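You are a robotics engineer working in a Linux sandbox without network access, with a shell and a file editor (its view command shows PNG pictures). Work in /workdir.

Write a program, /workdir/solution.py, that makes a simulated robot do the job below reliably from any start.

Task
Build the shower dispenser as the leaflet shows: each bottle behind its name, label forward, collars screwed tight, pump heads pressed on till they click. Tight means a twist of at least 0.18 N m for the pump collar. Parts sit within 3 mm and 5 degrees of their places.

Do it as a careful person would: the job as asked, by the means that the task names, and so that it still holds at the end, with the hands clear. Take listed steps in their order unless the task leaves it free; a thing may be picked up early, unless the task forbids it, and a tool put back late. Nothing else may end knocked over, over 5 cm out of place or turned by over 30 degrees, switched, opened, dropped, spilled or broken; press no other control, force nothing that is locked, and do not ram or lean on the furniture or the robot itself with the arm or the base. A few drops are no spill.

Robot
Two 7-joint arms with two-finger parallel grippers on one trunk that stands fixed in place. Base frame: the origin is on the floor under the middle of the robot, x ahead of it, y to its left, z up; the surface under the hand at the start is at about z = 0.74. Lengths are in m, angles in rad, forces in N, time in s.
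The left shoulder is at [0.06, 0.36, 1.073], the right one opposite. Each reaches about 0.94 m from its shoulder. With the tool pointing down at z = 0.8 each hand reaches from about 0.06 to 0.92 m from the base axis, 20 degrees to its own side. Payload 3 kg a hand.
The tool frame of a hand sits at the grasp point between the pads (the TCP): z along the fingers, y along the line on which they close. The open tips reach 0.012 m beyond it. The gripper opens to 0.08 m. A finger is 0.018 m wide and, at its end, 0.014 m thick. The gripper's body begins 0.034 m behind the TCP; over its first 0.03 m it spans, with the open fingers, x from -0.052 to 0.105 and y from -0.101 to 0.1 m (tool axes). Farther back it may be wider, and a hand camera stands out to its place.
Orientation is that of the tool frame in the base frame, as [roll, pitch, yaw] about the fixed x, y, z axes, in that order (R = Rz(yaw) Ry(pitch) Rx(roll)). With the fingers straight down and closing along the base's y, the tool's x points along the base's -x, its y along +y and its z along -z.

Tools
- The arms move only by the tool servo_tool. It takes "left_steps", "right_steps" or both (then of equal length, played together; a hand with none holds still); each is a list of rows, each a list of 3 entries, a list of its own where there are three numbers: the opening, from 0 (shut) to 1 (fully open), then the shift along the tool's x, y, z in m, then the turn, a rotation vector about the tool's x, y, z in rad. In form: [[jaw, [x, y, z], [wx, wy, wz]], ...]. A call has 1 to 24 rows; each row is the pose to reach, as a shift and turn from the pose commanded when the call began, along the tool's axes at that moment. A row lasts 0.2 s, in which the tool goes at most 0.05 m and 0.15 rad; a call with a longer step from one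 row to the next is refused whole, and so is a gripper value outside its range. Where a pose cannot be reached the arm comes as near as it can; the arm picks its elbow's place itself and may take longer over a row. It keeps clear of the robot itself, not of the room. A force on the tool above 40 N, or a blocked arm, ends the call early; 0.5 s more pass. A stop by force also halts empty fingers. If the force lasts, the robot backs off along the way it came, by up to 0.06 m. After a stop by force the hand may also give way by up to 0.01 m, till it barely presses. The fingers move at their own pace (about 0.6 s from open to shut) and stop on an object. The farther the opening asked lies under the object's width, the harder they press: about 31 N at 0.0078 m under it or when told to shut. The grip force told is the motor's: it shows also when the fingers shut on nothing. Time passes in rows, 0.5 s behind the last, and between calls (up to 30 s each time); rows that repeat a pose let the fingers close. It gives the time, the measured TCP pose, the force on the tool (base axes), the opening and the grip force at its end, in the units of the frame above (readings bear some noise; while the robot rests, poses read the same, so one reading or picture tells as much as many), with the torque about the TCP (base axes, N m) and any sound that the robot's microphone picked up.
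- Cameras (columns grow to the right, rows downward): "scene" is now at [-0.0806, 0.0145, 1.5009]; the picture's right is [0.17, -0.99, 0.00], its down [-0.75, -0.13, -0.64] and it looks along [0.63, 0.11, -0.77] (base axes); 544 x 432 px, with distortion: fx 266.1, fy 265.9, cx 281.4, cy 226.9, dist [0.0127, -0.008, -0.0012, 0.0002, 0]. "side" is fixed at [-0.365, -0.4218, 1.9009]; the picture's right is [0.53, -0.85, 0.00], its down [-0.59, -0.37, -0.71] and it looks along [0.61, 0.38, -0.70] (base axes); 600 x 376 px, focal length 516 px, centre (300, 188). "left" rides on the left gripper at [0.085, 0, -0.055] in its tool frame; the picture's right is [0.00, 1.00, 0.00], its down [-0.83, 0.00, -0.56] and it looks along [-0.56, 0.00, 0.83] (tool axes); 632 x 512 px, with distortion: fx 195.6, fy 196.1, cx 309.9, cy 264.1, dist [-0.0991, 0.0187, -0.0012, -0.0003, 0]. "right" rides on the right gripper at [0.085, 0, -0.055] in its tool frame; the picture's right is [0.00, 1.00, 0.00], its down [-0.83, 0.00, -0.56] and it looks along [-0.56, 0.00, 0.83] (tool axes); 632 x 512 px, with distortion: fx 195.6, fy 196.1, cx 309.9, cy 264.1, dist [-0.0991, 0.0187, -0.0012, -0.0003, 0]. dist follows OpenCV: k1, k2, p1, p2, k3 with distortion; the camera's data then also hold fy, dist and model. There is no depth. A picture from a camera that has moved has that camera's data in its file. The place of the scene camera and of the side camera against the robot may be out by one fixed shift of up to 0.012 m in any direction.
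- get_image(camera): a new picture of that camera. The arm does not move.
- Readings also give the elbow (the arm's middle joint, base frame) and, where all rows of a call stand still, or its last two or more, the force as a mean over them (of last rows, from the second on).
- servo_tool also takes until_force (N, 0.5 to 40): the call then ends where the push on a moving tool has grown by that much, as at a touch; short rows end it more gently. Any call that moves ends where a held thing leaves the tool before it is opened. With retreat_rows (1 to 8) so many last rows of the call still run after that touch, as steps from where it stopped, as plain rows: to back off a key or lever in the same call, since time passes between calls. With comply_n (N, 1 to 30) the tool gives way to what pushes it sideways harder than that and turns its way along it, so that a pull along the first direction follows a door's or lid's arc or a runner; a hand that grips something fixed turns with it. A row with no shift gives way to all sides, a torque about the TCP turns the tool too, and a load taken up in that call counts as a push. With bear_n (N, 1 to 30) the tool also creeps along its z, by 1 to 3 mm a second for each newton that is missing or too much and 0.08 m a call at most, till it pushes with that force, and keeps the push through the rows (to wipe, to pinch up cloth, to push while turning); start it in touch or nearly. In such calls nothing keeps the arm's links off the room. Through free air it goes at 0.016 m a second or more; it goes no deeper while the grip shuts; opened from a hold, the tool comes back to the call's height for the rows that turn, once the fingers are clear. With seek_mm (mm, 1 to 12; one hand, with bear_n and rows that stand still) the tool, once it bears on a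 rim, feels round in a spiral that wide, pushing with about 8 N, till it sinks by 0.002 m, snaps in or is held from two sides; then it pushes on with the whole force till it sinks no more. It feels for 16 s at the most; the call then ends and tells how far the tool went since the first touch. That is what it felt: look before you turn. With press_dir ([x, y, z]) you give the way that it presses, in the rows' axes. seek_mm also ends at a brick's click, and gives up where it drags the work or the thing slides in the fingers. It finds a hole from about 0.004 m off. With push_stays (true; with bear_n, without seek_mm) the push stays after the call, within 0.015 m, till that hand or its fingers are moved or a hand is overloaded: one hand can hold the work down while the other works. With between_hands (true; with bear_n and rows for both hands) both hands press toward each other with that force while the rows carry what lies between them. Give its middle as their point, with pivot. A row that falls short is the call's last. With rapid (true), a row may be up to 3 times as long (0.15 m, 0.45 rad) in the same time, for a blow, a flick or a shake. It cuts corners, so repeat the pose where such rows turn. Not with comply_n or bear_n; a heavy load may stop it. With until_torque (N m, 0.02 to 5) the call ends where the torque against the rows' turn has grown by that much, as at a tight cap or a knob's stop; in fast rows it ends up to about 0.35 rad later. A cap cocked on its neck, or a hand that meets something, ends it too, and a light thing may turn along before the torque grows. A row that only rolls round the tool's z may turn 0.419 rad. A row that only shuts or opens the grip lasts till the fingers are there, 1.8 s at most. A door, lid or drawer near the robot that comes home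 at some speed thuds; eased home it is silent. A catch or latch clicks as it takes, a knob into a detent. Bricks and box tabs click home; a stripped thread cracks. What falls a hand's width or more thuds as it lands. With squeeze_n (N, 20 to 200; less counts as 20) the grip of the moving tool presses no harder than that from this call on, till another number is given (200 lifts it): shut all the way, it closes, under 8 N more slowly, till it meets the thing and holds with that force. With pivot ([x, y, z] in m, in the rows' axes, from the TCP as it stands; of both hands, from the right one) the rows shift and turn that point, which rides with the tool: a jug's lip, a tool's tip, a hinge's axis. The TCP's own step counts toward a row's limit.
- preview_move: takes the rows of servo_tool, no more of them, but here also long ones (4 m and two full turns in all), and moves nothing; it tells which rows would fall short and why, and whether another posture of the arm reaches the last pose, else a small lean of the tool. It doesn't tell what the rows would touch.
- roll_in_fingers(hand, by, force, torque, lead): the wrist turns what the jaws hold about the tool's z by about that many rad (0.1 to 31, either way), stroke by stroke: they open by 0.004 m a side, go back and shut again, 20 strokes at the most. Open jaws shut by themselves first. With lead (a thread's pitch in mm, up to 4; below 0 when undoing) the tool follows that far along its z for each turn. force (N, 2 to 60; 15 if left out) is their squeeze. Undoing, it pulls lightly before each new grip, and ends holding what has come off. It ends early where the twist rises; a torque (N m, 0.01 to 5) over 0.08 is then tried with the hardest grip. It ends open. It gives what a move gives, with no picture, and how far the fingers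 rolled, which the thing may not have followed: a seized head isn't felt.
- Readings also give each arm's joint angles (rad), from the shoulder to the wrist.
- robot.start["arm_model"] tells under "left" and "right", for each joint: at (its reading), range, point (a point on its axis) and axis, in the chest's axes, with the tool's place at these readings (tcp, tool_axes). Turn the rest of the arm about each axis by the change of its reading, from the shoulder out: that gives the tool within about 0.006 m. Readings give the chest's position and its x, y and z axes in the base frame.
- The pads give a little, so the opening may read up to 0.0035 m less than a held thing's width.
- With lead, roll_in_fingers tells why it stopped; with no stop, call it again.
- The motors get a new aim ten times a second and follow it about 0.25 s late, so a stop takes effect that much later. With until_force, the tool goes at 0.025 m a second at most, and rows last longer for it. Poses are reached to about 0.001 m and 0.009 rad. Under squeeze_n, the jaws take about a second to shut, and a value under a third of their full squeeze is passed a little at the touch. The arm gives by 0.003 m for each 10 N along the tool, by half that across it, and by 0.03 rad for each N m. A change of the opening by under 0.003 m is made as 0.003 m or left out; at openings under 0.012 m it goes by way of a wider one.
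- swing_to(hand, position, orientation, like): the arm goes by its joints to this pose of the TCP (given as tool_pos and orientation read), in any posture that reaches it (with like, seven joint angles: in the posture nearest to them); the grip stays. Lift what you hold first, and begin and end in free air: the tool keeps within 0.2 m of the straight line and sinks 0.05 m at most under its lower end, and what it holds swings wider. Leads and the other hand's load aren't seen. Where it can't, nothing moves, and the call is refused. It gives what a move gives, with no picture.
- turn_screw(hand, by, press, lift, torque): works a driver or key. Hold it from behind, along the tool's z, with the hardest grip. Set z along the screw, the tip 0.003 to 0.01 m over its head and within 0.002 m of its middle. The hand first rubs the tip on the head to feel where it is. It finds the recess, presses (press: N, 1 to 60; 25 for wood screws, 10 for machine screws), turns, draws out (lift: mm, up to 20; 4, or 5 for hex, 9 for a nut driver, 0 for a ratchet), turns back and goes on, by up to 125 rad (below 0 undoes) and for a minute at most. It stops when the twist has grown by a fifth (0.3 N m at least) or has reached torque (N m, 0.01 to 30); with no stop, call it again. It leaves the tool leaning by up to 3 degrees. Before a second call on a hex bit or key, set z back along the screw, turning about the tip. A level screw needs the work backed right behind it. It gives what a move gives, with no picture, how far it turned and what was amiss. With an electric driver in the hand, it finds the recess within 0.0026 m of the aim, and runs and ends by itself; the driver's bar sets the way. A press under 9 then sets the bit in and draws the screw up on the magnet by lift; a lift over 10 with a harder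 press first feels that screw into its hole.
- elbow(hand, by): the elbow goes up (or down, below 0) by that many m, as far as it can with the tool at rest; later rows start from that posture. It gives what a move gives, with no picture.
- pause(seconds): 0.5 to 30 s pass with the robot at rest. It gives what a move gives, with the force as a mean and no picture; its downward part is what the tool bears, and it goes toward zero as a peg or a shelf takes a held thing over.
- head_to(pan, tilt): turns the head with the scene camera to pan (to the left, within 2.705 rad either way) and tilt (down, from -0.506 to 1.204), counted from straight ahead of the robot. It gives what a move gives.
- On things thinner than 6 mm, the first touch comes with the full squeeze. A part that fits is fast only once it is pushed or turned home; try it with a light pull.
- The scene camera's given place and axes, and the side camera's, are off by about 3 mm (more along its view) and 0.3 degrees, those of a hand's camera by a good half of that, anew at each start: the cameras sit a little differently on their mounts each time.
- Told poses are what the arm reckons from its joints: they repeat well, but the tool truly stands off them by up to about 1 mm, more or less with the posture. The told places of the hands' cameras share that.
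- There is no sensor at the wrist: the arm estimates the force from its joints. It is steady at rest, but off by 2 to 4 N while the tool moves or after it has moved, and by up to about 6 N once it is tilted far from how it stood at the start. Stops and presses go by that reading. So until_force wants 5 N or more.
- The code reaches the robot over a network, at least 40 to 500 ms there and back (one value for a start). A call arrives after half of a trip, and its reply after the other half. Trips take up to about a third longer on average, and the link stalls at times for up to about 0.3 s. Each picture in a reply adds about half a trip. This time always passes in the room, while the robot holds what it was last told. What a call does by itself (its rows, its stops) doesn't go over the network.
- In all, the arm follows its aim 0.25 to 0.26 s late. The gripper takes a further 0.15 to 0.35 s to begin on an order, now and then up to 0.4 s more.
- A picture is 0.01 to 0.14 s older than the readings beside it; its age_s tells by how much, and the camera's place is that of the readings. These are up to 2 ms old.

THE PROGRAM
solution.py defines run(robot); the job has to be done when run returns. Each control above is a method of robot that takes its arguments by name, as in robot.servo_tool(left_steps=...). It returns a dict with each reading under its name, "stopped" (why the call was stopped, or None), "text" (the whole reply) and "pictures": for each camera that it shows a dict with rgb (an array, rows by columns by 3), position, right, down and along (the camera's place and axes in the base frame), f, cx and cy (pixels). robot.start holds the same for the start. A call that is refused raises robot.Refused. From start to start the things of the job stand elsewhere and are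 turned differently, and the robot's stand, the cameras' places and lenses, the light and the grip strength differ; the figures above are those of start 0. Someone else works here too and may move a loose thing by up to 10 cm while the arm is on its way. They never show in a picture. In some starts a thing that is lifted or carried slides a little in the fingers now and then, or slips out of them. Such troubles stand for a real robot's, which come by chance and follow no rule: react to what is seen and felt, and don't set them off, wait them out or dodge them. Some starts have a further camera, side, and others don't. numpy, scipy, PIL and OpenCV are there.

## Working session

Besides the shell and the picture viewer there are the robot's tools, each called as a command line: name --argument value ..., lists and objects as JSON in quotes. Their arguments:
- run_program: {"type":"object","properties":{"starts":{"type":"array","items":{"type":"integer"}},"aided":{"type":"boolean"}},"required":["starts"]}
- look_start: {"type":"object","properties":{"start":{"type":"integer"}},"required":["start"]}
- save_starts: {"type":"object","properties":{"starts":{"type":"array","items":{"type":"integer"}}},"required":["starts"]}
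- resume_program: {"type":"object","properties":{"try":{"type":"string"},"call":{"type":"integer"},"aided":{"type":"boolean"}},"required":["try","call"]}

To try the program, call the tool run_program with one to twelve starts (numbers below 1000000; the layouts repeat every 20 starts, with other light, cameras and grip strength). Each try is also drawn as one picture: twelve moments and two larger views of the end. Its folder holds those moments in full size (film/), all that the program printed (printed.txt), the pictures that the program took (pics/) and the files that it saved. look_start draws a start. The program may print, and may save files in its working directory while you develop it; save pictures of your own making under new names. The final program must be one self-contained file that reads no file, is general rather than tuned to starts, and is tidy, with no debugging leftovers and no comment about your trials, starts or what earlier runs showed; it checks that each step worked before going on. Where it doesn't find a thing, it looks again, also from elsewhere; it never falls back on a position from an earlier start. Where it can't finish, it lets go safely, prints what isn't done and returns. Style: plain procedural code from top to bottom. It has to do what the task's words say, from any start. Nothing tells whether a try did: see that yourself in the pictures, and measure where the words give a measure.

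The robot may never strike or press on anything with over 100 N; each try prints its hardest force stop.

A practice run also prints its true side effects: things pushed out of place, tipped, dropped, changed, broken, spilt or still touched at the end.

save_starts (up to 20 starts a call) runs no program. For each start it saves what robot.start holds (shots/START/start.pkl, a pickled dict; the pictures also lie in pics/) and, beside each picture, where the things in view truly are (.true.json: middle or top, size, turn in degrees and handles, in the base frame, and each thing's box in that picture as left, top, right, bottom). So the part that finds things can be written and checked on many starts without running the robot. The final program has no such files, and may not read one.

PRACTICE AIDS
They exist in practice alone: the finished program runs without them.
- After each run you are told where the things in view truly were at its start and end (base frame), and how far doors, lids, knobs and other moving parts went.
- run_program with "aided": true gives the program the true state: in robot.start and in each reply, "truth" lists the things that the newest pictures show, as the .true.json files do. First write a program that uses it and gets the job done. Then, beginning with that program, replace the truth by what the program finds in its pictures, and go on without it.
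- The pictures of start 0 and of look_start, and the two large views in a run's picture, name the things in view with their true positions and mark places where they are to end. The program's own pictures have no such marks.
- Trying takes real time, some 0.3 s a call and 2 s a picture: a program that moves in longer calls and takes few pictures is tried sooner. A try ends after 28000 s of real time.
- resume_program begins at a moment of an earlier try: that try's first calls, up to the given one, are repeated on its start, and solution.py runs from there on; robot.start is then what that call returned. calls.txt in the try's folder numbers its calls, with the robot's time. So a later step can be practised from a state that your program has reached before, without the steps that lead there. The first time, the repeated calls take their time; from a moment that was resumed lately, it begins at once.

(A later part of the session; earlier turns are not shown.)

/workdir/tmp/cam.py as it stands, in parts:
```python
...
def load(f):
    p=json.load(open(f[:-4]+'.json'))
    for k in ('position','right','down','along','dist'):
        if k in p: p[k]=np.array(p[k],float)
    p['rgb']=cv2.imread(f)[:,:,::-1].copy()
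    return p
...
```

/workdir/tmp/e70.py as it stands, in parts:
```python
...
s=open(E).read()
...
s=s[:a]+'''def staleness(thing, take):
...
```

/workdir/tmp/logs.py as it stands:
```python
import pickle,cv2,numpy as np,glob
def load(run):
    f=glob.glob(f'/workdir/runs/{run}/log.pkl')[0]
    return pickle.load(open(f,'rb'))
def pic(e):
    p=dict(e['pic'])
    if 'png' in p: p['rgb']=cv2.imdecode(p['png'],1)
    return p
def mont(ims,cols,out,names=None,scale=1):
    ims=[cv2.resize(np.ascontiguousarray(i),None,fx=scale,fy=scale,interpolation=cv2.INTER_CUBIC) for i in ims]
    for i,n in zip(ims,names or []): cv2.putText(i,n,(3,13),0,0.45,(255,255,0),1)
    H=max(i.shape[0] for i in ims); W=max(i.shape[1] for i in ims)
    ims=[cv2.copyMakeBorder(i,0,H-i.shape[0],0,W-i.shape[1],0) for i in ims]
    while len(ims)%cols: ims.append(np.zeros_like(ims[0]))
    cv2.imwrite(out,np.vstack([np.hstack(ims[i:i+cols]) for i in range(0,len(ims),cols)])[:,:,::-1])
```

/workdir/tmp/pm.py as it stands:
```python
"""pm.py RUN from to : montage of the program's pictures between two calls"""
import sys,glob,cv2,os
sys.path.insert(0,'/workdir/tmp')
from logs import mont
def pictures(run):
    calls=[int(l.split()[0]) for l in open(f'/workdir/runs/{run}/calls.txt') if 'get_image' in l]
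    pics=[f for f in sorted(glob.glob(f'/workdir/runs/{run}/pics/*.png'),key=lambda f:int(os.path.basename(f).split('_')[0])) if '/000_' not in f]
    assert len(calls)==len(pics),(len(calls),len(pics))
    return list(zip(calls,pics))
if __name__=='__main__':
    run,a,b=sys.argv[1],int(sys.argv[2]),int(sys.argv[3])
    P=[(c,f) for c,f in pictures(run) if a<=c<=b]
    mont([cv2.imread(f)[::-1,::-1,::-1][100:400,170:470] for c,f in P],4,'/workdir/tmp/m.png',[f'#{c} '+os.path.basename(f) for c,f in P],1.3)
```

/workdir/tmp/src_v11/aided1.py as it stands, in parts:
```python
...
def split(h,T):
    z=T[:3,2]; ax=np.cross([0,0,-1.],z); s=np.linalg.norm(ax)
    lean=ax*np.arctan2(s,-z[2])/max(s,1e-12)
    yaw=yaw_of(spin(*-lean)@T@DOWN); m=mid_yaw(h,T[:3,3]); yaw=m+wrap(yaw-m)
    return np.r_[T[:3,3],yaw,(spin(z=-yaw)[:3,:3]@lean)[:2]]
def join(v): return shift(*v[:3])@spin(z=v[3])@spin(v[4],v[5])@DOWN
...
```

```bash
cd /workdir/tmp; cat > seq.py <<'EOF'
import sys,json,glob,numpy as np
from pm import pictures
KIT={5:(.61,.05),6:(.61,.05),7:(.66,0),8:(.66,0),9:(.56,-.05),10:(.66,.15),11:(.66,.1),12:(.61,.05),13:(.71,.05),14:(.61,.05)}
for run in sys.argv[1:]:
    k=np.array(KIT.get(int(run.split('start')[1])%20,(0,0)))
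    out=[]
    for c,f in pictures(run):
        j=json.load(open(f[:-3]+'json'))
        r,d,a=map(np.array,(j['right'],j['down'],j['along']))
        x=-0.83*d-0.56*a; z=-0.56*d+0.83*a
        p=np.array(j['position'])-0.085*x+0.055*z
        out.append('%d%s(%d,%d,%d)'%(c,'L' if 'left' in f else 'R',*np.round((p[:2]-k)*100),round((p[2]-.752)*100)))
    print(run,' '.join(out[8:]));print()
EOF
python3 seq.py 058_start1052 058_start1045 058_start1051 058_start1050 058_start1046 058_start1047
```

```text
058_start1052 29L(6,29,16) 32L(6,29,11) 38L(0,-7,25) 41L(0,-7,14) 47L(0,-7,16) 50L(6,18,16) 53L(6,18,11) 59L(0,0,25) 62L(0,0,14) 68L(0,0,16) 71L(-4,25,16) 74L(-4,25,11) 80L(0,7,25) 83L(0,7,15) 89L(0,7,17) 95R(-14,0,6) 98R(-14,0,1) 105R(0,0,15) 108R(0,0,14) 114R(0,0,15) 119R(6,-18,15) 122R(6,-18,10) 128R(0,7,24) 131R(0,7,22) 137R(0,7,19) 141R(6,-24,15) 144R(6,-24,10) 150R(0,0,26) 153R(0,0,22) 159R(0,0,19) 163R(6,-30,15) 166R(6,-30,10) 172R(0,-7,26) 175R(0,-7,22) 181R(0,-7,19) 185R(-3,-31,6) 188R(-3,-31,1) 194R(0,7,18) 197R(0,7,17) 203R(0,7,18) 208R(0,7,17) 255R(0,7,17) 260R(-2,-24,6) 263R(-2,-24,1) 269R(0,0,18) 272R(0,0,17) 278R(0,0,19) 282R(0,0,17) 320R(0,0,17) 325R(-3,-18,7) 328R(-3,-18,1) 334R(0,-7,18) 337R(0,-7,17) 343R(0,-7,19) 347R(0,-7,17) 387R(0,-7,17) 392R(-11,-31,6) 395R(-11,-31,1) 401R(0,7,18) 404R(0,7,17) 411R(0,7,19) 418R(0,7,20) 422R(-11,-23,6) 425R(-10,-23,1) 431R(0,0,19) 434R(0,0,17) 441R(0,0,19) 448R(0,0,20) 452R(-12,-18,6) 455R(-12,-18,1) 461R(0,-7,19) 464R(0,-7,17) 471R(0,-7,19) 478R(0,-7,20)

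058_start1045 28L(1,32,20) 31L(10,21,20) 34L(6,26,16) 37L(6,26,11) 43L(0,-7,25) 46L(0,-7,15) 52L(0,-7,17) 55L(5,19,16) 58L(5,19,11) 64L(0,0,25) 67L(0,0,15) 73L(0,0,17) 76L(-4,25,16) 79L(-4,25,11) 85L(0,7,25) 88L(0,7,15) 94L(0,7,17) 101R(-14,0,6) 104R(-14,0,1) 111R(0,0,15) 114R(0,0,14) 120R(0,0,15) 125R(6,-18,15) 128R(6,-18,10) 134R(0,7,24) 137R(0,7,22) 143R(0,7,19) 147R(6,-24,15) 150R(6,-24,10) 156R(0,0,26) 159R(0,0,22) 165R(0,0,18) 169R(6,-30,15) 172R(6,-30,10) 178R(0,-7,26) 181R(0,-7,22) 187R(0,-7,19) 191R(-3,-24,6) 194R(-3,-24,1) 200R(0,7,18) 203R(0,7,17) 209R(0,7,18) 214R(0,7,17) 254R(0,7,18) 259R(-1,-30,7) 262R(-2,-30,1) 268R(0,0,18) 271R(0,0,17) 277R(0,0,18) 281R(0,0,17) 320R(0,0,17) 325R(-3,-16,6) 328R(-3,-16,1) 334R(0,-7,18) 337R(0,-7,17) 343R(0,-7,18) 347R(0,-7,18) 412R(0,-7,17) 417R(-11,-31,6) 422R(-11,-31,20) 425R(-13,-28,20) 428R(0,0,20) 432R(-11,-24,6) 435R(-11,-24,1) 441R(0,7,18) 444R(0,7,17) 451R(0,7,19) 458R(0,7,20) 462R(-12,-18,6) 465R(-11,-18,1) 471R(0,0,19) 474R(0,0,17) 481R(0,0,19) 488R(0,0,20) 492R(-3,-26,6) 495R(-3,-26,1) 501R(0,-7,19) 504R(0,-7,17) 511R(0,-7,19) 518R(0,-7,20)

058_start1051 29L(1,33,20) 32L(4,27,16) 35L(5,27,11) 41L(0,-7,25) 44L(0,-7,14) 50L(0,-7,16) 53L(4,18,16) 56L(4,18,11) 62L(0,0,25) 65L(0,0,14) 71L(0,0,16) 74L(-4,21,16) 77L(-4,22,11) 83L(0,7,25) 86L(0,7,15) 92L(0,7,17) 99R(-14,0,7) 102R(-14,0,1) 109R(0,0,15) 112R(0,0,14) 118R(0,0,16) 122R(6,-18,15) 125R(6,-18,10) 131R(0,7,24) 134R(0,7,22) 140R(0,7,19) 144R(6,-24,15) 147R(6,-24,10) 153R(0,0,26) 156R(0,0,26) 159R(0,0,22) 165R(0,0,19) 169R(6,-30,15) 172R(6,-30,10) 178R(0,-7,26) 181R(0,-7,22) 187R(0,-7,19) 191R(-3,-18,7) 194R(-3,-18,2) 200R(0,7,18) 203R(0,7,17) 209R(0,7,19) 215L(0,7,17) 258L(0,7,17) 264R(-3,-31,6) 267R(-3,-31,1) 273R(0,0,18) 276R(0,0,17) 282R(0,0,17) 288R(0,0,17)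 294R(0,0,18) 298R(0,0,18) 343R(0,0,17) 348R(-3,-24,6) 351R(-3,-24,1) 357R(0,-7,18) 360R(0,-7,17) 366R(0,-7,19) 371R(0,-7,18) 419R(0,-7,17) 424R(-12,-24,7) 427R(-12,-24,2) 433R(0,7,18) 436R(0,7,17) 443R(0,7,19) 452L(0,7,20) 458R(-11,-18,6) 461R(-12,-17,1) 467R(0,0,19) 470R(0,0,17) 477R(0,0,19) 484R(0,0,20) 488R(-12,-31,7) 493R(-12,-31,20) 496R(-14,-29,20) 499R(0,0,20) 503R(-5,-30,6) 506R(-5,-30,1) 512R(0,-7,19) 515R(0,-7,17) 522R(0,-7,19) 529R(0,-7,20)

058_start1050 29L(6,29,16) 32L(6,29,11) 38L(0,-7,25) 41L(0,-7,14) 47L(0,-7,16) 50L(7,18,16) 53L(7,18,11) 59L(0,0,25) 62L(0,0,14) 68L(0,0,16) 71L(-4,25,16) 74L(-4,25,11) 80L(0,7,25) 83L(0,7,14) 89L(0,7,16) 93L(-14,0,6) 96L(-14,0,1) 103L(0,0,15) 106L(0,0,14) 112L(0,0,16) 119R(6,-18,15) 122R(6,-18,10) 128R(0,7,24) 131R(0,7,22) 137R(0,7,19) 141R(6,-24,15) 144R(6,-24,10) 150R(0,0,26) 153R(0,0,22) 159R(0,0,19) 163R(6,-30,15) 166R(6,-30,10) 172R(0,-7,26) 175R(0,-7,22) 181R(0,-7,19) 185R(-3,-18,6) 188R(-3,-18,2) 194R(0,7,18) 197R(0,7,17) 203R(0,7,19) 209L(0,7,17) 249L(0,7,17) 255R(-3,-24,7) 260R(-3,-24,20) 263R(-3,-24,20) 266R(-2,-3,20) 270R(-2,-32,6) 273R(-2,-32,1) 279R(0,0,18) 282R(0,0,17) 288R(0,0,19) 294L(0,0,17) 336L(0,0,17) 343R(2,-24,7) 346R(2,-24,2) 352R(0,-7,18) 355R(-1,-7,18) 361R(-1,-7,19) 367R(0,-7,17) 414R(0,-7,18) 419R(-12,-18,7) 422R(-12,-18,2) 428R(0,7,18) 431R(0,7,17) 438R(0,7,19) 447L(0,7,20) 453R(-11,-32,6) 456R(-11,-32,1) 462R(0,0,19) 465R(0,0,17) 472R(0,0,19) 481L(0,0,20) 487R(-10,-26,6) 490R(-10,-26,1) 496R(0,-7,19) 499R(0,-7,17) 506R(0,-7,19) 513R(0,-7,20)

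058_start1046 29L(6,28,16) 32L(6,28,11) 38L(0,-7,25) 41L(0,-7,14) 47L(0,-7,16) 50L(6,18,16) 53L(6,18,11) 59L(0,0,25) 62L(0,0,14) 68L(0,0,16) 71L(-4,23,16) 74L(-4,23,11) 80L(0,7,25) 83L(0,7,14) 89L(0,7,16) 95R(-14,0,6) 98R(-14,0,1) 106R(0,0,15) 109R(0,0,14) 115R(0,0,16) 119R(6,-18,15) 122R(6,-18,10) 128R(0,7,24) 131R(0,7,22) 137R(0,7,19) 141R(6,-24,15) 144R(6,-24,10) 150R(0,0,26) 153R(0,0,22) 159R(0,0,18) 163R(6,-30,15) 166R(6,-30,10) 172R(0,-7,26) 175R(0,-7,22) 181R(0,-7,19) 185R(-2,-31,6) 190R(0,0,20) 194R(-2,-31,7) 197R(-2,-31,2) 203R(0,7,18) 206R(0,7,17) 212R(0,7,18) 217R(0,7,17) 267R(0,7,17) 272R(-3,-24,6) 275R(-3,-24,1) 281R(0,0,18) 284R(0,0,17) 290R(0,0,19) 294R(0,0,18) 333R(0,0,17) 338R(-3,-18,7) 341R(-3,-17,2) 347R(0,-7,18) 350R(0,-7,17) 356R(0,-7,19) 360R(0,-7,17) 412R(0,-7,17) 417R(-12,-24,6) 420R(-11,-24,1) 426R(0,7,18) 429R(0,7,17) 436R(0,7,19) 443R(0,7,20) 447R(-11,-18,6) 450R(-11,-18,1) 456R(0,0,19) 459R(0,0,17) 466R(0,0,19) 473R(0,0,20) 477R(-13,-32,6) 480R(-13,-32,1) 486R(0,-7,19) 489R(0,-7,17) 496R(0,-7,19) 503R(0,-7,20)

058_start1047 29L(0,33,20) 32L(7,22,20) 35L(5,27,16) 38L(5,27,11) 44L(0,-7,25) 47L(0,-7,15) 53L(0,-7,16) 56L(6,18,16) 59L(6,18,11) 65L(0,0,25) 68L(0,0,15) 74L(0,0,16) 77L(-4,25,16) 80L(-4,25,11) 86L(0,7,25) 89L(0,7,15) 95L(0,7,16) 102R(-14,0,6) 105R(-14,0,1) 112R(0,0,15) 115R(0,0,14) 121R(0,0,16) 125R(6,-24,15) 128R(6,-24,10) 134R(0,7,24) 137R(0,7,22) 143R(0,7,19) 147R(6,-30,15) 150R(6,-30,10) 156R(0,0,26) 159R(0,0,22) 165R(0,0,19) 169R(6,-18,15) 172R(6,-18,10) 178R(0,-7,26) 181R(0,-7,22) 187R(0,-7,19) 191R(-3,-31,6) 194R(-3,-31,1) 200R(0,7,18) 203R(0,7,17) 209R(0,7,19) 214R(0,7,17) 259R(0,7,17) 264R(-3,-24,7) 267R(-3,-24,1) 273R(0,0,18) 276R(0,0,17) 282R(0,0,19) 287R(0,0,17) 337R(0,0,17) 342R(-3,-18,7) 345R(-3,-18,1) 351R(0,-7,18) 354R(0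,-7,17) 360R(0,-7,19) 365R(0,-7,17) 410R(0,-7,17) 415R(-12,-24,6) 418R(-11,-24,1) 424R(0,7,18) 427R(0,7,17) 434R(0,7,19) 441R(0,7,20) 445R(-12,-18,6) 448R(-11,-18,1) 454R(0,0,19) 457R(0,0,17) 464R(0,0,19) 471R(0,0,20) 475R(-13,-31,6) 478R(-12,-31,1) 484R(0,-7,19) 487R(0,-7,17) 494R(0,-7,19) 501R(0,-7,20)
```

run_program --starts '[1055,1056,1057,1058,1059,1060,1061,1062,1063,1064]'

```text
start 1055: the program ran to its end; ended at 1056 s after 529 calls; force stops 0; side effects: none; picture: runs/059_start1055/film.png
truly, at the start (base frame, m): locking bar middle [0.52, 0.05, 0.764], turned -90.0 degrees; square shampoo bottle middle [0.62, 0.3, 0.81], turned -90.0 degrees; dispenser pump middle [0.72, -0.13, 0.808], turned -90.0 degrees; square conditioner bottle middle [0.72, 0.23, 0.81], turned -90.0 degrees; dispenser pump middle [0.72, -0.19, 0.808], turned -90.0 degrees; square shower gel bottle middle [0.72, 0.34, 0.81], turned -90.0 degrees; dispenser pump middle [0.72, -0.25, 0.808], turned -90.0 degrees; pump collar middle [0.643, -0.13, 0.759], turned 5.0 degrees; pump head middle [0.536, -0.125, 0.761], turned -90.0 degrees; pump collar middle [0.63, -0.191, 0.759], turned -90.0 degrees; pump head middle [0.536, -0.191, 0.761], turned -90.0 degrees; pump collar middle [0.63, -0.257, 0.759], turned -90.0 degrees; pump head middle [0.536, -0.257, 0.761], turned -90.0 degrees; letter flap of flat 8 middle [0.492, -0.546, 1.04], turned to -0.0 degrees (shut 0.0, open 80.0); letter box door of flat 8 middle [0.492, -0.546, 1.007], turned to 0.0 degrees (shut 0.0, open 88.0); letter box door of flat 6 middle [0.492, -0.546, 1.132], turned to 0.0 degrees (shut 0.0, open 88.0)
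truly, at the end (base frame, m): locking bar middle [0.66, 0.05, 0.858], turned -90.0 degrees; square shampoo bottle middle [0.661, 0.119, 0.817], turned -90.0 degrees; dispenser pump middle [0.66, -0.017, 0.851], turned -83.0 degrees; square conditioner bottle middle [0.661, 0.051, 0.817], turned -90.0 degrees; dispenser pump middle [0.661, 0.119, 0.851], turned -92.0 degrees; square shower gel bottle middle [0.661, -0.017, 0.817], turned -90.0 degrees; dispenser pump middle [0.661, 0.05, 0.851], turned -90.0 degrees; pump collar middle [0.661, -0.017, 0.873], turned 11.0 degrees; pump head middle [0.651, -0.017, 0.904], turned -90.0 degrees; pump collar middle [0.661, 0.051, 0.873], turned -102.0 degrees; pump head middle [0.652, 0.05, 0.904], turned -90.0 degrees; pump collar middle [0.661, 0.119, 0.873], turned -106.0 degrees; pump head middle [0.652, 0.119, 0.904], turned -90.0 degrees; letter flap of flat 8 middle [0.492, -0.546, 1.04], turned to -0.0 degrees (shut 0.0, open 80.0); letter box door of flat 8 middle [0.492, -0.546, 1.007], turned to 0.0 degrees (shut 0.0, open 88.0); letter box door of flat 6 middle [0.492, -0.546, 1.132], turned to 0.0 degrees (shut 0.0, open 88.0)
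truly, parts that move: letter flap of flat 8 turns from 0 (shut) to 80 (open) degrees: -0 at the start, -0 to -0 on the way, -0 at the end; letter box door of flat 8 turns from 0 (shut) to 88 (open) degrees: 0 at the start, 0 to 0 on the way, 0 at the end; letter box door of flat 6 turns from 0 (shut) to 88 (open) degrees: 0 at the start, 0 to 0 on the way, 0 at the end; letter flap of flat 7 turns from 0 (shut) to 80 (open) degrees: -0 at the start, -0 to -0 on the way, -0 at the end; letter box door of flat 7 turns from 0 (shut) to 88 (open) degrees: 0 at the start, 0 to 0 on the way, 0 at the end; letter box lock of flat 7 turns from 0 (shut) to 90 (open) degrees: 0 at the start, 0 to 0 on the way, 0 at the end
The dispenser is built.

start 1056: the program ran to its end; ended at 968 s after 561 calls; force stops 0; side effects: none; picture: runs/059_start1056/film.png
truly, at the start (base frame, m): locking bar middle [0.57, 0.1, 0.764], turned -90.0 degrees; square shampoo bottle middle [0.67, 0.35, 0.81], turned -90.0 degrees; dispenser pump middle [0.77, -0.08, 0.808], turned -90.0 degrees; square conditioner bottle middle [0.77, 0.28, 0.81], turned -90.0 degrees; dispenser pump middle [0.77, -0.14, 0.808], turned -90.0 degrees; square shower gel bottle middle [0.771, 0.375, 0.81], turned -144.0 degrees; dispenser pump middle [0.77, -0.2, 0.808], turned -90.0 degrees; pump collar middle [0.688, -0.057, 0.759], turned 66.0 degrees; pump head middle [0.592, -0.066, 0.761], turned 2.0 degrees; pump collar middle [0.68, -0.141, 0.759], turned -90.0 degrees; pump head middle [0.586, -0.141, 0.761], turned -90.0 degrees; pump collar middle [0.68, -0.207, 0.759], turned -90.0 degrees; pump head middle [0.586, -0.207, 0.761], turned -90.0 degrees; letter box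 door of flat 8 middle [0.542, -0.496, 1.007], turned to 0.0 degrees (shut 0.0, open 88.0); letter flap of flat 8 middle [0.542, -0.496, 1.04], turned to -0.0 degrees (shut 0.0, open 80.0); letter box door of flat 6 middle [0.542, -0.496, 1.132], turned to 0.0 degrees (shut 0.0, open 88.0)
truly, at the end (base frame, m): locking bar middle [0.71, 0.1, 0.858], turned -90.0 degrees; square shampoo bottle middle [0.711, 0.169, 0.817], turned -90.0 degrees; dispenser pump middle [0.711, 0.168, 0.851], turned -84.0 degrees; square conditioner bottle middle [0.711, 0.1, 0.817], turned -90.0 degrees; dispenser pump middle [0.711, 0.1, 0.851], turned -80.0 degrees; square shower gel bottle middle [0.711, 0.033, 0.817], turned -90.0 degrees; dispenser pump middle [0.711, 0.032, 0.851], turned -41.0 degrees; pump collar middle [0.711, 0.033, 0.873], turned 74.0 degrees; pump head middle [0.702, 0.032, 0.904], turned -90.0 degrees; pump collar middle [0.711, 0.169, 0.873], turned -38.0 degrees; pump head middle [0.702, 0.168, 0.904], turned -90.0 degrees; pump collar middle [0.711, 0.1, 0.873], turned -50.0 degrees; pump head middle [0.702, 0.099, 0.904], turned -89.0 degrees; letter box door of flat 8 middle [0.542, -0.496, 1.007], turned to 0.0 degrees (shut 0.0, open 88.0); letter box door of flat 6 middle [0.542, -0.496, 1.132], turned to 0.0 degrees (shut 0.0, open 88.0); letter flap of flat 6 middle [0.542, -0.496, 1.165], turned to -0.0 degrees (shut 0.0, open 80.0)
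truly, parts that move: letter box door of flat 8 turns from 0 (shut) to 88 (open) degrees: 0 at the start, 0 to 0 on the way, 0 at the end; letter flap of flat 8 turns from 0 (shut) to 80 (open) degrees: -0 at the start, -0 to -0 on the way, -0 at the end; letter box door of flat 6 turns from 0 (shut) to 88 (open) degrees: 0 at the start, 0 to 0 on the way, 0 at the end; letter flap of flat 7 turns from 0 (shut) to 80 (open) degrees: -0 at the start, -0 to -0 on the way, -0 at the end; letter flap of flat 6 turns from 0 (shut) to 80 (open) degrees: -0 at the start, -0 to -0 on the way, -0 at the end; letter box door of flat 7 turns from 0 (shut) to 88 (open) degrees: 0 at the start, 0 to 0 on the way, 0 at the end; letter box door of flat 5 turns from 0 (shut) to 88 (open) degrees: 0 at the start, 0 to 0 on the way, 0 at the end
The dispenser is built.

start 1057: the program ran to its end; ended at 836 s after 496 calls; force stops 0; side effects: none; picture: runs/059_start1057/film.png
truly, at the start (base frame, m): locking bar middle [0.47, 0.0, 0.764], turned -90.0 degrees; square shampoo bottle middle [0.57, 0.25, 0.81], turned -90.0 degrees; dispenser pump middle [0.67, -0.18, 0.808], turned -90.0 degrees; square conditioner bottle middle [0.67, 0.18, 0.81], turned -90.0 degrees; dispenser pump middle [0.67, -0.24, 0.808], turned -90.0 degrees; square shower gel bottle middle [0.67, 0.29, 0.81], turned -90.0 degrees; dispenser pump middle [0.67, -0.3, 0.808], turned -90.0 degrees; pump collar middle [0.562, -0.191, 0.759], turned -87.0 degrees; pump head middle [0.486, -0.175, 0.761], turned -90.0 degrees; pump collar middle [0.58, -0.241, 0.759], turned -90.0 degrees; pump head middle [0.485, -0.243, 0.761], turned 19.0 degrees; pump collar middle [0.58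, -0.307, 0.759], turned -90.0 degrees; pump head middle [0.486, -0.307, 0.761], turned -90.0 degrees; letter box door of flat 6 middle [0.442, -0.596, 1.132], turned to 0.0 degrees (shut 0.0, open 88.0); letter flap of flat 8 middle [0.442, -0.596, 1.04], turned to -0.0 degrees (shut 0.0, open 80.0); letter flap of flat 6 middle [0.442, -0.596, 1.165], turned to -0.0 degrees (shut 0.0, open 80.0)
truly, at the end (base frame, m): locking bar middle [0.61, 0.0, 0.858], turned -90.0 degrees; square shampoo bottle middle [0.611, 0.069, 0.817], turned -90.0 degrees; dispenser pump middle [0.611, -0.068, 0.851], turned -110.0 degrees; square conditioner bottle middle [0.611, 0.001, 0.817], turned -90.0 degrees; dispenser pump middle [0.61, 0.069, 0.851], turned -103.0 degrees; square shower gel bottle middle [0.611, -0.068, 0.817], turned -91.0 degrees; dispenser pump middle [0.611, 0.001, 0.851], turned -92.0 degrees; pump collar middle [0.611, -0.068, 0.873], turned -85.0 degrees; pump head middle [0.602, 0.068, 0.904], turned -89.0 degrees; pump collar middle [0.611, 0.001, 0.873], turned -101.0 degrees; pump head middle [0.602, 0.001, 0.904], turned -90.0 degrees; pump collar middle [0.611, 0.069, 0.873], turned -82.0 degrees; pump head middle [0.602, -0.068, 0.904], turned -89.0 degrees; letter flap of flat 8 middle [0.442, -0.596, 1.04], turned to -0.0 degrees (shut 0.0, open 80.0); letter box door of flat 8 middle [0.442, -0.596, 1.007], turned to 0.0 degrees (shut 0.0, open 88.0); letter box door of flat 6 middle [0.442, -0.596, 1.132], turned to 0.0 degrees (shut 0.0, open 88.0)
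truly, parts that move: letter box door of flat 6 turns from 0 (shut) to 88 (open) degrees: 0 at the start, 0 to 0 on the way, 0 at the end; letter flap of flat 8 turns from 0 (shut) to 80 (open) degrees: -0 at the start, -0 to -0 on the way, -0 at the end; letter flap of flat 6 turns from 0 (shut) to 80 (open) degrees: -0 at the start, -0 to -0 on the way, -0 at the end; letter box lock of flat 7 turns from 0 (shut) to 90 (open) degrees: 0 at the start, 0 to 0 on the way, 0 at the end; letter flap of flat 7 turns from 0 (shut) to 80 (open) degrees: -0 at the start, -0 to -0 on the way, -0 at the end; letter box door of flat 8 turns from 0 (shut) to 88 (open) degrees: 0 at the start, 0 to 0 on the way, 0 at the end; letter box door of flat 7 turns from 0 (shut) to 88 (open) degrees: 0 at the start, 0 to 0 on the way, 0 at the end
The dispenser is built.

start 1058: the program ran to its end; ended at 921 s after 505 calls; force stops 0; side effects: none; picture: runs/059_start1058/film.png
truly, at the start (base frame, m): locking bar middle [0.47, -0.05, 0.764], turned -90.0 degrees; square shampoo bottle middle [0.57, 0.2, 0.81], turned -90.0 degrees; dispenser pump middle [0.67, -0.23, 0.808], turned -90.0 degrees; square conditioner bottle middle [0.67, 0.13, 0.81], turned -90.0 degrees; dispenser pump middle [0.67, -0.29, 0.808], turned -90.0 degrees; square shower gel bottle middle [0.686, 0.236, 0.81], turned -179.0 degrees; dispenser pump middle [0.67, -0.35, 0.808], turned -90.0 degrees; pump collar middle [0.58, -0.225, 0.759], turned -90.0 degrees; pump head middle [0.486, -0.225, 0.761], turned -90.0 degrees; pump collar middle [0.58, -0.291, 0.759], turned -90.0 degrees; pump head middle [0.486, -0.291, 0.761], turned -90.0 degrees; pump collar middle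 [0.576, -0.376, 0.759], turned 164.0 degrees; pump head middle [0.506, -0.362, 0.761], turned 164.0 degrees; letter flap of flat 8 middle [0.442, -0.646, 1.04], turned to -0.0 degrees (shut 0.0, open 80.0); letter box door of flat 6 middle [0.442, -0.646, 1.132], turned to 0.0 degrees (shut 0.0, open 88.0); letter box door of flat 8 middle [0.442, -0.646, 1.007], turned to 0.0 degrees (shut 0.0, open 88.0)
truly, at the end (base frame, m): locking bar middle [0.611, -0.05, 0.858], turned -90.0 degrees; square shampoo bottle middle [0.611, 0.019, 0.817], turned -90.0 degrees; dispenser pump middle [0.611, -0.117, 0.851], turned -103.0 degrees; square conditioner bottle middle [0.611, -0.049, 0.817], turned -90.0 degrees; dispenser pump middle [0.611, 0.019, 0.851], turned -92.0 degrees; square shower gel bottle middle [0.611, -0.117, 0.817], turned -90.0 degrees; dispenser pump middle [0.61, -0.049, 0.851], turned -92.0 degrees; pump collar middle [0.611, -0.117, 0.873], turned -90.0 degrees; pump head middle [0.602, -0.049, 0.904], turned -90.0 degrees; pump collar middle [0.611, -0.049, 0.873], turned -104.0 degrees; pump head middle [0.602, 0.019, 0.904], turned -89.0 degrees; pump collar middle [0.611, 0.019, 0.873], turned 151.0 degrees; pump head middle [0.603, -0.117, 0.904], turned -88.0 degrees; letter flap of flat 8 middle [0.442, -0.646, 1.04], turned to -0.0 degrees (shut 0.0, open 80.0); letter box door of flat 8 middle [0.442, -0.646, 1.007], turned to 0.0 degrees (shut 0.0, open 88.0); letter box door of flat 6 middle [0.442, -0.646, 1.132], turned to 0.0 degrees (shut 0.0, open 88.0)
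truly, parts that move: letter flap of flat 8 turns from 0 (shut) to 80 (open) degrees: -0 at the start, -0 to -0 on the way, -0 at the end; letter box door of flat 6 turns from 0 (shut) to 88 (open) degrees: 0 at the start, 0 to 0 on the way, 0 at the end; letter box door of flat 8 turns from 0 (shut) to 88 (open) degrees: 0 at the start, 0 to 0 on the way, 0 at the end; letter box lock of flat 8 turns from 0 (shut) to 90 (open) degrees: 0 at the start, 0 to 0 on the way, 0 at the end
The dispenser is built.

start 1059: the program ran to its end; ended at 915 s after 543 calls; force stops 0; side effects: none; picture: runs/059_start1059/film.png
truly, at the start (base frame, m): locking bar middle [0.47, 0.15, 0.764], turned -90.0 degrees; square shampoo bottle middle [0.57, 0.4, 0.81], turned -90.0 degrees; dispenser pump middle [0.67, -0.03, 0.808], turned -90.0 degrees; square conditioner bottle middle [0.67, 0.33, 0.81], turned -90.0 degrees; dispenser pump middle [0.67, -0.09, 0.808], turned -90.0 degrees; square shower gel bottle middle [0.657, 0.42, 0.81], turned 39.0 degrees; dispenser pump middle [0.67, -0.15, 0.808], turned -90.0 degrees; pump collar middle [0.586, -0.043, 0.759], turned -94.0 degrees; pump head middle [0.486, -0.025, 0.761], turned -90.0 degrees; pump collar middle [0.58, -0.091, 0.759], turned -90.0 degrees; pump head middle [0.486, -0.091, 0.761], turned -90.0 degrees; pump collar middle [0.58, -0.157, 0.759], turned -90.0 degrees; pump head middle [0.486, -0.157, 0.761], turned -90.0 degrees; letter box lock of flat 7 middle [0.612, -0.46, 0.99], turned to 0.0 degrees (shut 0.0, open 90.0); letter box door of flat 7 middle [0.712, -0.446, 1.007], turned to 0.0 degrees (shut 0.0, open 88.0); letter flap of flat 7 middle [0.712, -0.446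, 1.04], turned to -0.0 degrees (shut 0.0, open 80.0)
truly, at the end (base frame, m): locking bar middle [0.611, 0.15, 0.858], turned -90.0 degrees; square shampoo bottle middle [0.612, 0.219, 0.817], turned -90.0 degrees; dispenser pump middle [0.612, 0.22, 0.851], turned -58.0 degrees; square conditioner bottle middle [0.611, 0.151, 0.817], turned -90.0 degrees; dispenser pump middle [0.611, 0.151, 0.851], turned -90.0 degrees; square shower gel bottle middle [0.611, 0.083, 0.817], turned -91.0 degrees; dispenser pump middle [0.611, 0.084, 0.851], turned -31.0 degrees; pump collar middle [0.611, 0.083, 0.873], turned -87.0 degrees; pump head middle [0.603, 0.22, 0.904], turned -92.0 degrees; pump collar middle [0.611, 0.151, 0.873], turned -115.0 degrees; pump head middle [0.602, 0.151, 0.904], turned -90.0 degrees; pump collar middle [0.612, 0.219, 0.873], turned -94.0 degrees; pump head middle [0.602, 0.084, 0.904], turned -90.0 degrees; letter flap of flat 8 middle [0.442, -0.446, 1.04], turned to -0.0 degrees (shut 0.0, open 80.0); letter box door of flat 8 middle [0.442, -0.446, 1.007], turned to 0.0 degrees (shut 0.0, open 88.0); letter box door of flat 6 middle [0.442, -0.446, 1.132], turned to 0.0 degrees (shut 0.0, open 88.0)
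truly, parts that move: letter box lock of flat 7 turns from 0 (shut) to 90 (open) degrees: 0 at the start, 0 to 0 on the way, 0 at the end; letter box door of flat 7 turns from 0 (shut) to 88 (open) degrees: 0 at the start, 0 to 0 on the way, 0 at the end; letter flap of flat 7 turns from 0 (shut) to 80 (open) degrees: -0 at the start, -0 to -0 on the way, -0 at the end; letter flap of flat 8 turns from 0 (shut) to 80 (open) degrees: -0 at the start, -0 to -0 on the way, -0 at the end; letter box door of flat 8 turns from 0 (shut) to 88 (open) degrees: 0 at the start, 0 to 0 on the way, 0 at the end; letter box door of flat 6 turns from 0 (shut) to 88 (open) degrees: 0 at the start, 0 to 0 on the way, 0 at the end
The dispenser is built.

start 1060: the program ran to its end; ended at 802 s after 500 calls; force stops 0; side effects: none; picture: runs/059_start1060/film.png
truly, at the start (base frame, m): locking bar middle [0.42, 0.1, 0.764], turned -90.0 degrees; square shampoo bottle middle [0.534, 0.339, 0.81], turned -100.0 degrees; dispenser pump middle [0.62, -0.08, 0.808], turned -90.0 degrees; square conditioner bottle middle [0.62, 0.28, 0.81], turned -90.0 degrees; dispenser pump middle [0.62, -0.14, 0.808], turned -90.0 degrees; square shower gel bottle middle [0.602, 0.388, 0.81], turned 88.0 degrees; dispenser pump middle [0.62, -0.2, 0.808], turned -90.0 degrees; pump collar middle [0.53, -0.075, 0.759], turned -90.0 degrees; pump head middle [0.436, -0.075, 0.761], turned -90.0 degrees; pump collar middle [0.53, -0.141, 0.759], turned -90.0 degrees; pump head middle [0.436, -0.141, 0.761], turned -90.0 degrees; pump collar middle [0.53, -0.207, 0.759], turned -90.0 degrees; pump head middle [0.467, -0.184, 0.761], turned 123.0 degrees; dispenser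 caddy middle [0.56, 0.1, 0.817], turned -90.0 degrees; letter box lock of flat 5 middle [0.562, -0.51, 1.115], turned to 0.0 degrees (shut 0.0, open 90.0); letter box door of flat 5 middle [0.662, -0.496, 1.132], turned to 0.0 degrees (shut 0.0, open 88.0)
truly, at the end (base frame, m): locking bar middle [0.561, 0.1, 0.858], turned -90.0 degrees; square shampoo bottle middle [0.561, 0.169, 0.817], turned -90.0 degrees; dispenser pump middle [0.561, 0.168, 0.851], turned -89.0 degrees; square conditioner bottle middle [0.561, 0.101, 0.817], turned -90.0 degrees; dispenser pump middle [0.561, 0.101, 0.851], turned -88.0 degrees; square shower gel bottle middle [0.561, 0.033, 0.817], turned -90.0 degrees; dispenser pump middle [0.561, 0.033, 0.851], turned -32.0 degrees; pump collar middle [0.561, 0.169, 0.873], turned -85.0 degrees; pump head middle [0.552, 0.169, 0.904], turned -90.0 degrees; pump collar middle [0.561, 0.101, 0.873], turned -93.0 degrees; pump head middle [0.552, 0.101, 0.904], turned -90.0 degrees; pump collar middle [0.561, 0.033, 0.873], turned -50.0 degrees; pump head middle [0.552, 0.033, 0.904], turned -92.0 degrees; letter flap of flat 8 middle [0.392, -0.496, 1.04], turned to -0.0 degrees (shut 0.0, open 80.0); letter box door of flat 8 middle [0.392, -0.496, 1.007], turned to 0.0 degrees (shut 0.0, open 88.0); letter box door of flat 6 middle [0.392, -0.496, 1.132], turned to 0.0 degrees (shut 0.0, open 88.0)
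truly, parts that move: letter box lock of flat 5 turns from 0 (shut) to 90 (open) degrees: 0 at the start, 0 to 0 on the way, 0 at the end; letter box door of flat 5 turns from 0 (shut) to 88 (open) degrees: 0 at the start, 0 to 0 on the way, 0 at the end; letter flap of flat 5 turns from 0 (shut) to 80 (open) degrees: -0 at the start, -0 to -0 on the way, -0 at the end; letter flap of flat 7 turns from 0 (shut) to 80 (open) degrees: -0 at the start, -0 to -0 on the way, -0 at the end; letter flap of flat 8 turns from 0 (shut) to 80 (open) degrees: -0 at the start, -0 to -0 on the way, -0 at the end; letter box door of flat 8 turns from 0 (shut) to 88 (open) degrees: 0 at the start, 0 to 0 on the way, 0 at the end; letter box door of flat 6 turns from 0 (shut) to 88 (open) degrees: 0 at the start, 0 to 0 on the way, 0 at the end; letter box door of flat 7 turns from 0 (shut) to 88 (open) degrees: 0 at the start, 0 to 0 on the way, 0 at the end
The dispenser is built.

start 1061: the program ran to its end; ended at 851 s after 495 calls; force stops 0; side effects: none; picture: runs/059_start1061/film.png
truly, at the start (base frame, m): locking bar middle [0.47, 0.15, 0.764], turned -90.0 degrees; square shampoo bottle middle [0.57, 0.4, 0.81], turned -90.0 degrees; dispenser pump middle [0.67, -0.03, 0.808], turned -90.0 degrees; square conditioner bottle middle [0.67, 0.33, 0.81], turned -90.0 degrees; dispenser pump middle [0.67, -0.09, 0.808], turned -90.0 degrees; square shower gel bottle middle [0.67, 0.44, 0.81], turned -90.0 degrees; dispenser pump middle [0.67, -0.15, 0.808], turned -90.0 degrees; pump collar middle [0.58, -0.025, 0.759], turned -90.0 degrees; pump head middle [0.486, -0.025, 0.761], turned -90.0 degrees; pump collar middle [0.58, -0.091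, 0.759], turned -90.0 degrees; pump head middle [0.486, -0.091, 0.761], turned -90.0 degrees; pump collar middle [0.58, -0.157, 0.759], turned -90.0 degrees; pump head middle [0.48, -0.169, 0.761], turned -95.0 degrees; letter flap of flat 7 middle [0.712, -0.446, 1.04], turned to -0.0 degrees (shut 0.0, open 80.0); letter box door of flat 7 middle [0.712, -0.446, 1.007], turned to 0.0 degrees (shut 0.0, open 88.0); letter box lock of flat 7 middle [0.612, -0.46, 0.99], turned to 0.0 degrees (shut 0.0, open 90.0)
truly, at the end (base frame, m): locking bar middle [0.611, 0.15, 0.858], turned -90.0 degrees; square shampoo bottle middle [0.611, 0.219, 0.817], turned -90.0 degrees; dispenser pump middle [0.61, 0.219, 0.851], turned -46.0 degrees; square conditioner bottle middle [0.611, 0.151, 0.817], turned -90.0 degrees; dispenser pump middle [0.611, 0.151, 0.851], turned -92.0 degrees; square shower gel bottle middle [0.611, 0.083, 0.817], turned -90.0 degrees; dispenser pump middle [0.611, 0.083, 0.851], turned -30.0 degrees; pump collar middle [0.611, 0.219, 0.873], turned -75.0 degrees; pump head middle [0.601, 0.219, 0.904], turned -90.0 degrees; pump collar middle [0.611, 0.151, 0.873], turned -35.0 degrees; pump head middle [0.602, 0.151, 0.904], turned -90.0 degrees; pump collar middle [0.611, 0.083, 0.873], turned -47.0 degrees; pump head middle [0.602, 0.083, 0.904], turned -90.0 degrees; letter flap of flat 8 middle [0.442, -0.446, 1.04], turned to -0.0 degrees (shut 0.0, open 80.0); letter box door of flat 8 middle [0.442, -0.446, 1.007], turned to 0.0 degrees (shut 0.0, open 88.0); letter box door of flat 6 middle [0.442, -0.446, 1.132], turned to 0.0 degrees (shut 0.0, open 88.0)
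truly, parts that move: letter flap of flat 7 turns from 0 (shut) to 80 (open) degrees: -0 at the start, -0 to -0 on the way, -0 at the end; letter box door of flat 7 turns from 0 (shut) to 88 (open) degrees: 0 at the start, 0 to 0 on the way, 0 at the end; letter box lock of flat 7 turns from 0 (shut) to 90 (open) degrees: 0 at the start, 0 to 0 on the way, 0 at the end; letter flap of flat 8 turns from 0 (shut) to 80 (open) degrees: -0 at the start, -0 to -0 on the way, -0 at the end; letter box door of flat 8 turns from 0 (shut) to 88 (open) degrees: 0 at the start, 0 to 0 on the way, 0 at the end; letter box door of flat 6 turns from 0 (shut) to 88 (open) degrees: 0 at the start, 0 to 0 on the way, 0 at the end
The dispenser is built.

start 1062: the program ran to its end; ended at 918 s after 514 calls; force stops 0; side effects: none; picture: runs/059_start1062/film.png
truly, at the start (base frame, m): locking bar middle [0.62, 0.05, 0.764], turned -90.0 degrees; square shampoo bottle middle [0.72, 0.3, 0.81], turned -90.0 degrees; dispenser pump middle [0.82, -0.13, 0.808], turned -90.0 degrees; square conditioner bottle middle [0.82, 0.23, 0.81], turned -90.0 degrees; dispenser pump middle [0.82, -0.19, 0.808], turned -90.0 degrees; square shower gel bottle middle [0.832, 0.355, 0.81], turned 2.0 degrees; dispenser pump middle [0.82, -0.25, 0.808], turned -90.0 degrees; pump collar middle [0.73, -0.125, 0.759], turned -90.0 degrees; pump head middle [0.636, -0.125, 0.761], turned -90.0 degrees; pump collar middle [0.739, -0.184, 0.759], turned -84.0 degrees; pump head middle [0.636, -0.191, 0.761], turned -90.0 degrees; pump collar middle [0.739, -0.274, 0.759], turned -63.0 degrees; pump head middle [0.636, -0.257, 0.761], turned -90.0 degrees; letter box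 lock of flat 8 middle [0.492, -0.56, 0.99], turned to 0.0 degrees (shut 0.0, open 90.0); letter flap of flat 8 middle [0.592, -0.546, 1.04], turned to -0.0 degrees (shut 0.0, open 80.0); letter box door of flat 8 middle [0.592, -0.546, 1.007], turned to 0.0 degrees (shut 0.0, open 88.0)
truly, at the end (base frame, m): locking bar middle [0.76, 0.05, 0.858], turned -90.0 degrees; square shampoo bottle middle [0.761, 0.118, 0.817], turned -90.0 degrees; dispenser pump middle [0.761, -0.017, 0.851], turned -95.0 degrees; square conditioner bottle middle [0.761, 0.05, 0.817], turned -90.0 degrees; dispenser pump middle [0.76, 0.118, 0.851], turned -82.0 degrees; square shower gel bottle middle [0.761, -0.017, 0.817], turned -90.0 degrees; dispenser pump middle [0.761, 0.05, 0.851], turned -85.0 degrees; pump collar middle [0.761, -0.017, 0.873], turned -87.0 degrees; pump head middle [0.752, 0.118, 0.904], turned -92.0 degrees; pump collar middle [0.761, 0.05, 0.873], turned -51.0 degrees; pump head middle [0.752, -0.017, 0.904], turned -89.0 degrees; pump collar middle [0.761, 0.118, 0.873], turned -52.0 degrees; pump head middle [0.752, 0.05, 0.904], turned -89.0 degrees; letter flap of flat 8 middle [0.592, -0.546, 1.04], turned to -0.0 degrees (shut 0.0, open 80.0); letter box door of flat 8 middle [0.592, -0.546, 1.007], turned to 0.0 degrees (shut 0.0, open 88.0); letter box door of flat 6 middle [0.592, -0.546, 1.132], turned to 0.0 degrees (shut 0.0, open 88.0)
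truly, parts that move: letter box lock of flat 8 turns from 0 (shut) to 90 (open) degrees: 0 at the start, 0 to 0 on the way, 0 at the end; letter flap of flat 8 turns from 0 (shut) to 80 (open) degrees: -0 at the start, -0 to -0 on the way, -0 at the end; letter box door of flat 8 turns from 0 (shut) to 88 (open) degrees: 0 at the start, 0 to 0 on the way, 0 at the end; letter box door of flat 7 turns from 0 (shut) to 88 (open) degrees: 0 at the start, 0 to 0 on the way, 0 at the end; letter box door of flat 6 turns from 0 (shut) to 88 (open) degrees: 0 at the start, 0 to 0 on the way, 0 at the end; letter box door of flat 5 turns from 0 (shut) to 88 (open) degrees: 0 at the start, 0 to 0 on the way, 0 at the end; letter flap of flat 5 turns from 0 (shut) to 80 (open) degrees: -0 at the start, -0 to -0 on the way, -0 at the end
The dispenser is built.

start 1063: the program ran to its end; ended at 881 s after 524 calls; force stops 0; side effects: none; picture: runs/059_start1063/film.png
truly, at the start (base frame, m): locking bar middle [0.57, 0.0, 0.764], turned -90.0 degrees; square shampoo bottle middle [0.665, 0.237, 0.81], turned -69.0 degrees; dispenser pump middle [0.77, -0.18, 0.808], turned -90.0 degrees; square conditioner bottle middle [0.77, 0.18, 0.81], turned -90.0 degrees; dispenser pump middle [0.77, -0.24, 0.808], turned -90.0 degrees; square shower gel bottle middle [0.77, 0.29, 0.81], turned -90.0 degrees; dispenser pump middle [0.77, -0.3, 0.808], turned -90.0 degrees; pump collar middle [0.68, -0.175, 0.759], turned -90.0 degrees; pump head middle [0.586, -0.175, 0.761], turned -90.0 degrees; pump collar middle [0.68, -0.241, 0.759], turned -90.0 degrees; pump head middle [0.586, -0.241, 0.761], turned -90.0 degrees; pump collar middle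 [0.68, -0.307, 0.759], turned -90.0 degrees; pump head middle [0.586, -0.307, 0.761], turned -90.0 degrees; letter flap of flat 8 middle [0.542, -0.596, 1.04], turned to -0.0 degrees (shut 0.0, open 80.0); letter box door of flat 6 middle [0.542, -0.596, 1.132], turned to 0.0 degrees (shut 0.0, open 88.0); letter box lock of flat 6 middle [0.442, -0.61, 1.115], turned to 0.0 degrees (shut 0.0, open 90.0)
truly, at the end (base frame, m): locking bar middle [0.71, 0.0, 0.858], turned -90.0 degrees; square shampoo bottle middle [0.711, 0.069, 0.817], turned -90.0 degrees; dispenser pump middle [0.71, -0.068, 0.851], turned -92.0 degrees; square conditioner bottle middle [0.711, 0.0, 0.817], turned -90.0 degrees; dispenser pump middle [0.71, 0.069, 0.851], turned -89.0 degrees; square shower gel bottle middle [0.711, -0.068, 0.817], turned -91.0 degrees; dispenser pump middle [0.711, 0.001, 0.851], turned -95.0 degrees; pump collar middle [0.711, -0.068, 0.873], turned -82.0 degrees; pump head middle [0.701, -0.068, 0.904], turned -90.0 degrees; pump collar middle [0.711, 0.0, 0.873], turned -92.0 degrees; pump head middle [0.702, 0.001, 0.904], turned -90.0 degrees; pump collar middle [0.711, 0.069, 0.873], turned -98.0 degrees; pump head middle [0.702, 0.069, 0.904], turned -91.0 degrees; letter flap of flat 8 middle [0.542, -0.596, 1.04], turned to -0.0 degrees (shut 0.0, open 80.0); letter box door of flat 8 middle [0.542, -0.596, 1.007], turned to 0.0 degrees (shut 0.0, open 88.0); letter box door of flat 6 middle [0.542, -0.596, 1.132], turned to 0.0 degrees (shut 0.0, open 88.0)
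truly, parts that move: letter flap of flat 8 turns from 0 (shut) to 80 (open) degrees: -0 at the start, -0 to -0 on the way, -0 at the end; letter box door of flat 6 turns from 0 (shut) to 88 (open) degrees: 0 at the start, 0 to 0 on the way, 0 at the end; letter box lock of flat 6 turns from 0 (shut) to 90 (open) degrees: 0 at the start, 0 to 0 on the way, 0 at the end; letter box door of flat 7 turns from 0 (shut) to 88 (open) degrees: 0 at the start, 0 to 0 on the way, 0 at the end; letter box door of flat 8 turns from 0 (shut) to 88 (open) degrees: 0 at the start, 0 to 0 on the way, 0 at the end; letter box lock of flat 8 turns from 0 (shut) to 90 (open) degrees: 0 at the start, 0 to 0 on the way, 0 at the end; letter box door of flat 5 turns from 0 (shut) to 88 (open) degrees: 0 at the start, 0 to 0 on the way, 0 at the end
The dispenser is built.

start 1064: the program ran to its end; ended at 798 s after 488 calls; force stops 0; side effects: none; picture: runs/059_start1064/film.png
truly, at the start (base frame, m): locking bar middle [0.62, 0.0, 0.764], turned -90.0 degrees; square shampoo bottle middle [0.706, 0.239, 0.81], turned 178.0 degrees; dispenser pump middle [0.82, -0.18, 0.808], turned -90.0 degrees; square conditioner bottle middle [0.82, 0.18, 0.81], turned -90.0 degrees; dispenser pump middle [0.82, -0.24, 0.808], turned -90.0 degrees; square shower gel bottle middle [0.82, 0.29, 0.81], turned -90.0 degrees; dispenser pump middle [0.82, -0.3, 0.808], turned -90.0 degrees; pump collar middle [0.73, -0.175, 0.759], turned -90.0 degrees; pump head middle [0.641, -0.155, 0.761], turned -90.0 degrees; pump collar middle [0.73, -0.241, 0.759], turned -90.0 degrees; pump head middle [0.636, -0.241, 0.761], turned -90.0 degrees; pump collar middle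 [0.73, -0.307, 0.759], turned -90.0 degrees; pump head middle [0.636, -0.307, 0.761], turned -90.0 degrees; letter flap of flat 8 middle [0.592, -0.596, 1.04], turned to -0.0 degrees (shut 0.0, open 80.0); letter box door of flat 8 middle [0.592, -0.596, 1.007], turned to 0.0 degrees (shut 0.0, open 88.0); letter box door of flat 6 middle [0.592, -0.596, 1.132], turned to 0.0 degrees (shut 0.0, open 88.0)
truly, at the end (base frame, m): locking bar middle [0.76, 0.0, 0.858], turned -90.0 degrees; square shampoo bottle middle [0.761, 0.068, 0.817], turned -90.0 degrees; dispenser pump middle [0.76, -0.067, 0.851], turned -59.0 degrees; square conditioner bottle middle [0.761, 0.001, 0.817], turned -90.0 degrees; dispenser pump middle [0.761, 0.068, 0.851], turned -77.0 degrees; square shower gel bottle middle [0.76, -0.068, 0.817], turned -90.0 degrees; dispenser pump middle [0.761, 0.0, 0.851], turned -89.0 degrees; pump collar middle [0.76, -0.068, 0.873], turned -87.0 degrees; pump head middle [0.751, -0.067, 0.904], turned -90.0 degrees; pump collar middle [0.761, 0.001, 0.873], turned -104.0 degrees; pump head middle [0.752, 0.0, 0.904], turned -91.0 degrees; pump collar middle [0.761, 0.068, 0.873], turned -91.0 degrees; pump head middle [0.753, 0.068, 0.904], turned -90.0 degrees; letter flap of flat 8 middle [0.592, -0.596, 1.04], turned to -0.0 degrees (shut 0.0, open 80.0); letter box door of flat 8 middle [0.592, -0.596, 1.007], turned to 0.0 degrees (shut 0.0, open 88.0); letter box door of flat 6 middle [0.592, -0.596, 1.132], turned to 0.0 degrees (shut 0.0, open 88.0)
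truly, parts that move: letter flap of flat 8 turns from 0 (shut) to 80 (open) degrees: -0 at the start, -0 to -0 on the way, -0 at the end; letter box door of flat 8 turns from 0 (shut) to 88 (open) degrees: 0 at the start, 0 to 0 on the way, 0 at the end; letter box door of flat 6 turns from 0 (shut) to 88 (open) degrees: 0 at the start, 0 to 0 on the way, 0 at the end; letter flap of flat 7 turns from 0 (shut) to 80 (open) degrees: -0 at the start, -0 to -0 on the way, -0 at the end; letter box door of flat 7 turns from 0 (shut) to 88 (open) degrees: 0 at the start, 0 to 0 on the way, 0 at the end; letter box door of flat 5 turns from 0 (shut) to 88 (open) degrees: 0 at the start, 0 to 0 on the way, 0 at the end; letter flap of flat 5 turns from 0 (shut) to 80 (open) degrees: -0 at the start, -0 to -0 on the way, -0 at the end; letter box lock of flat 8 turns from 0 (shut) to 90 (open) degrees: 0 at the start, 0 to 0 on the way, 0 at the end
The dispenser is built.
```

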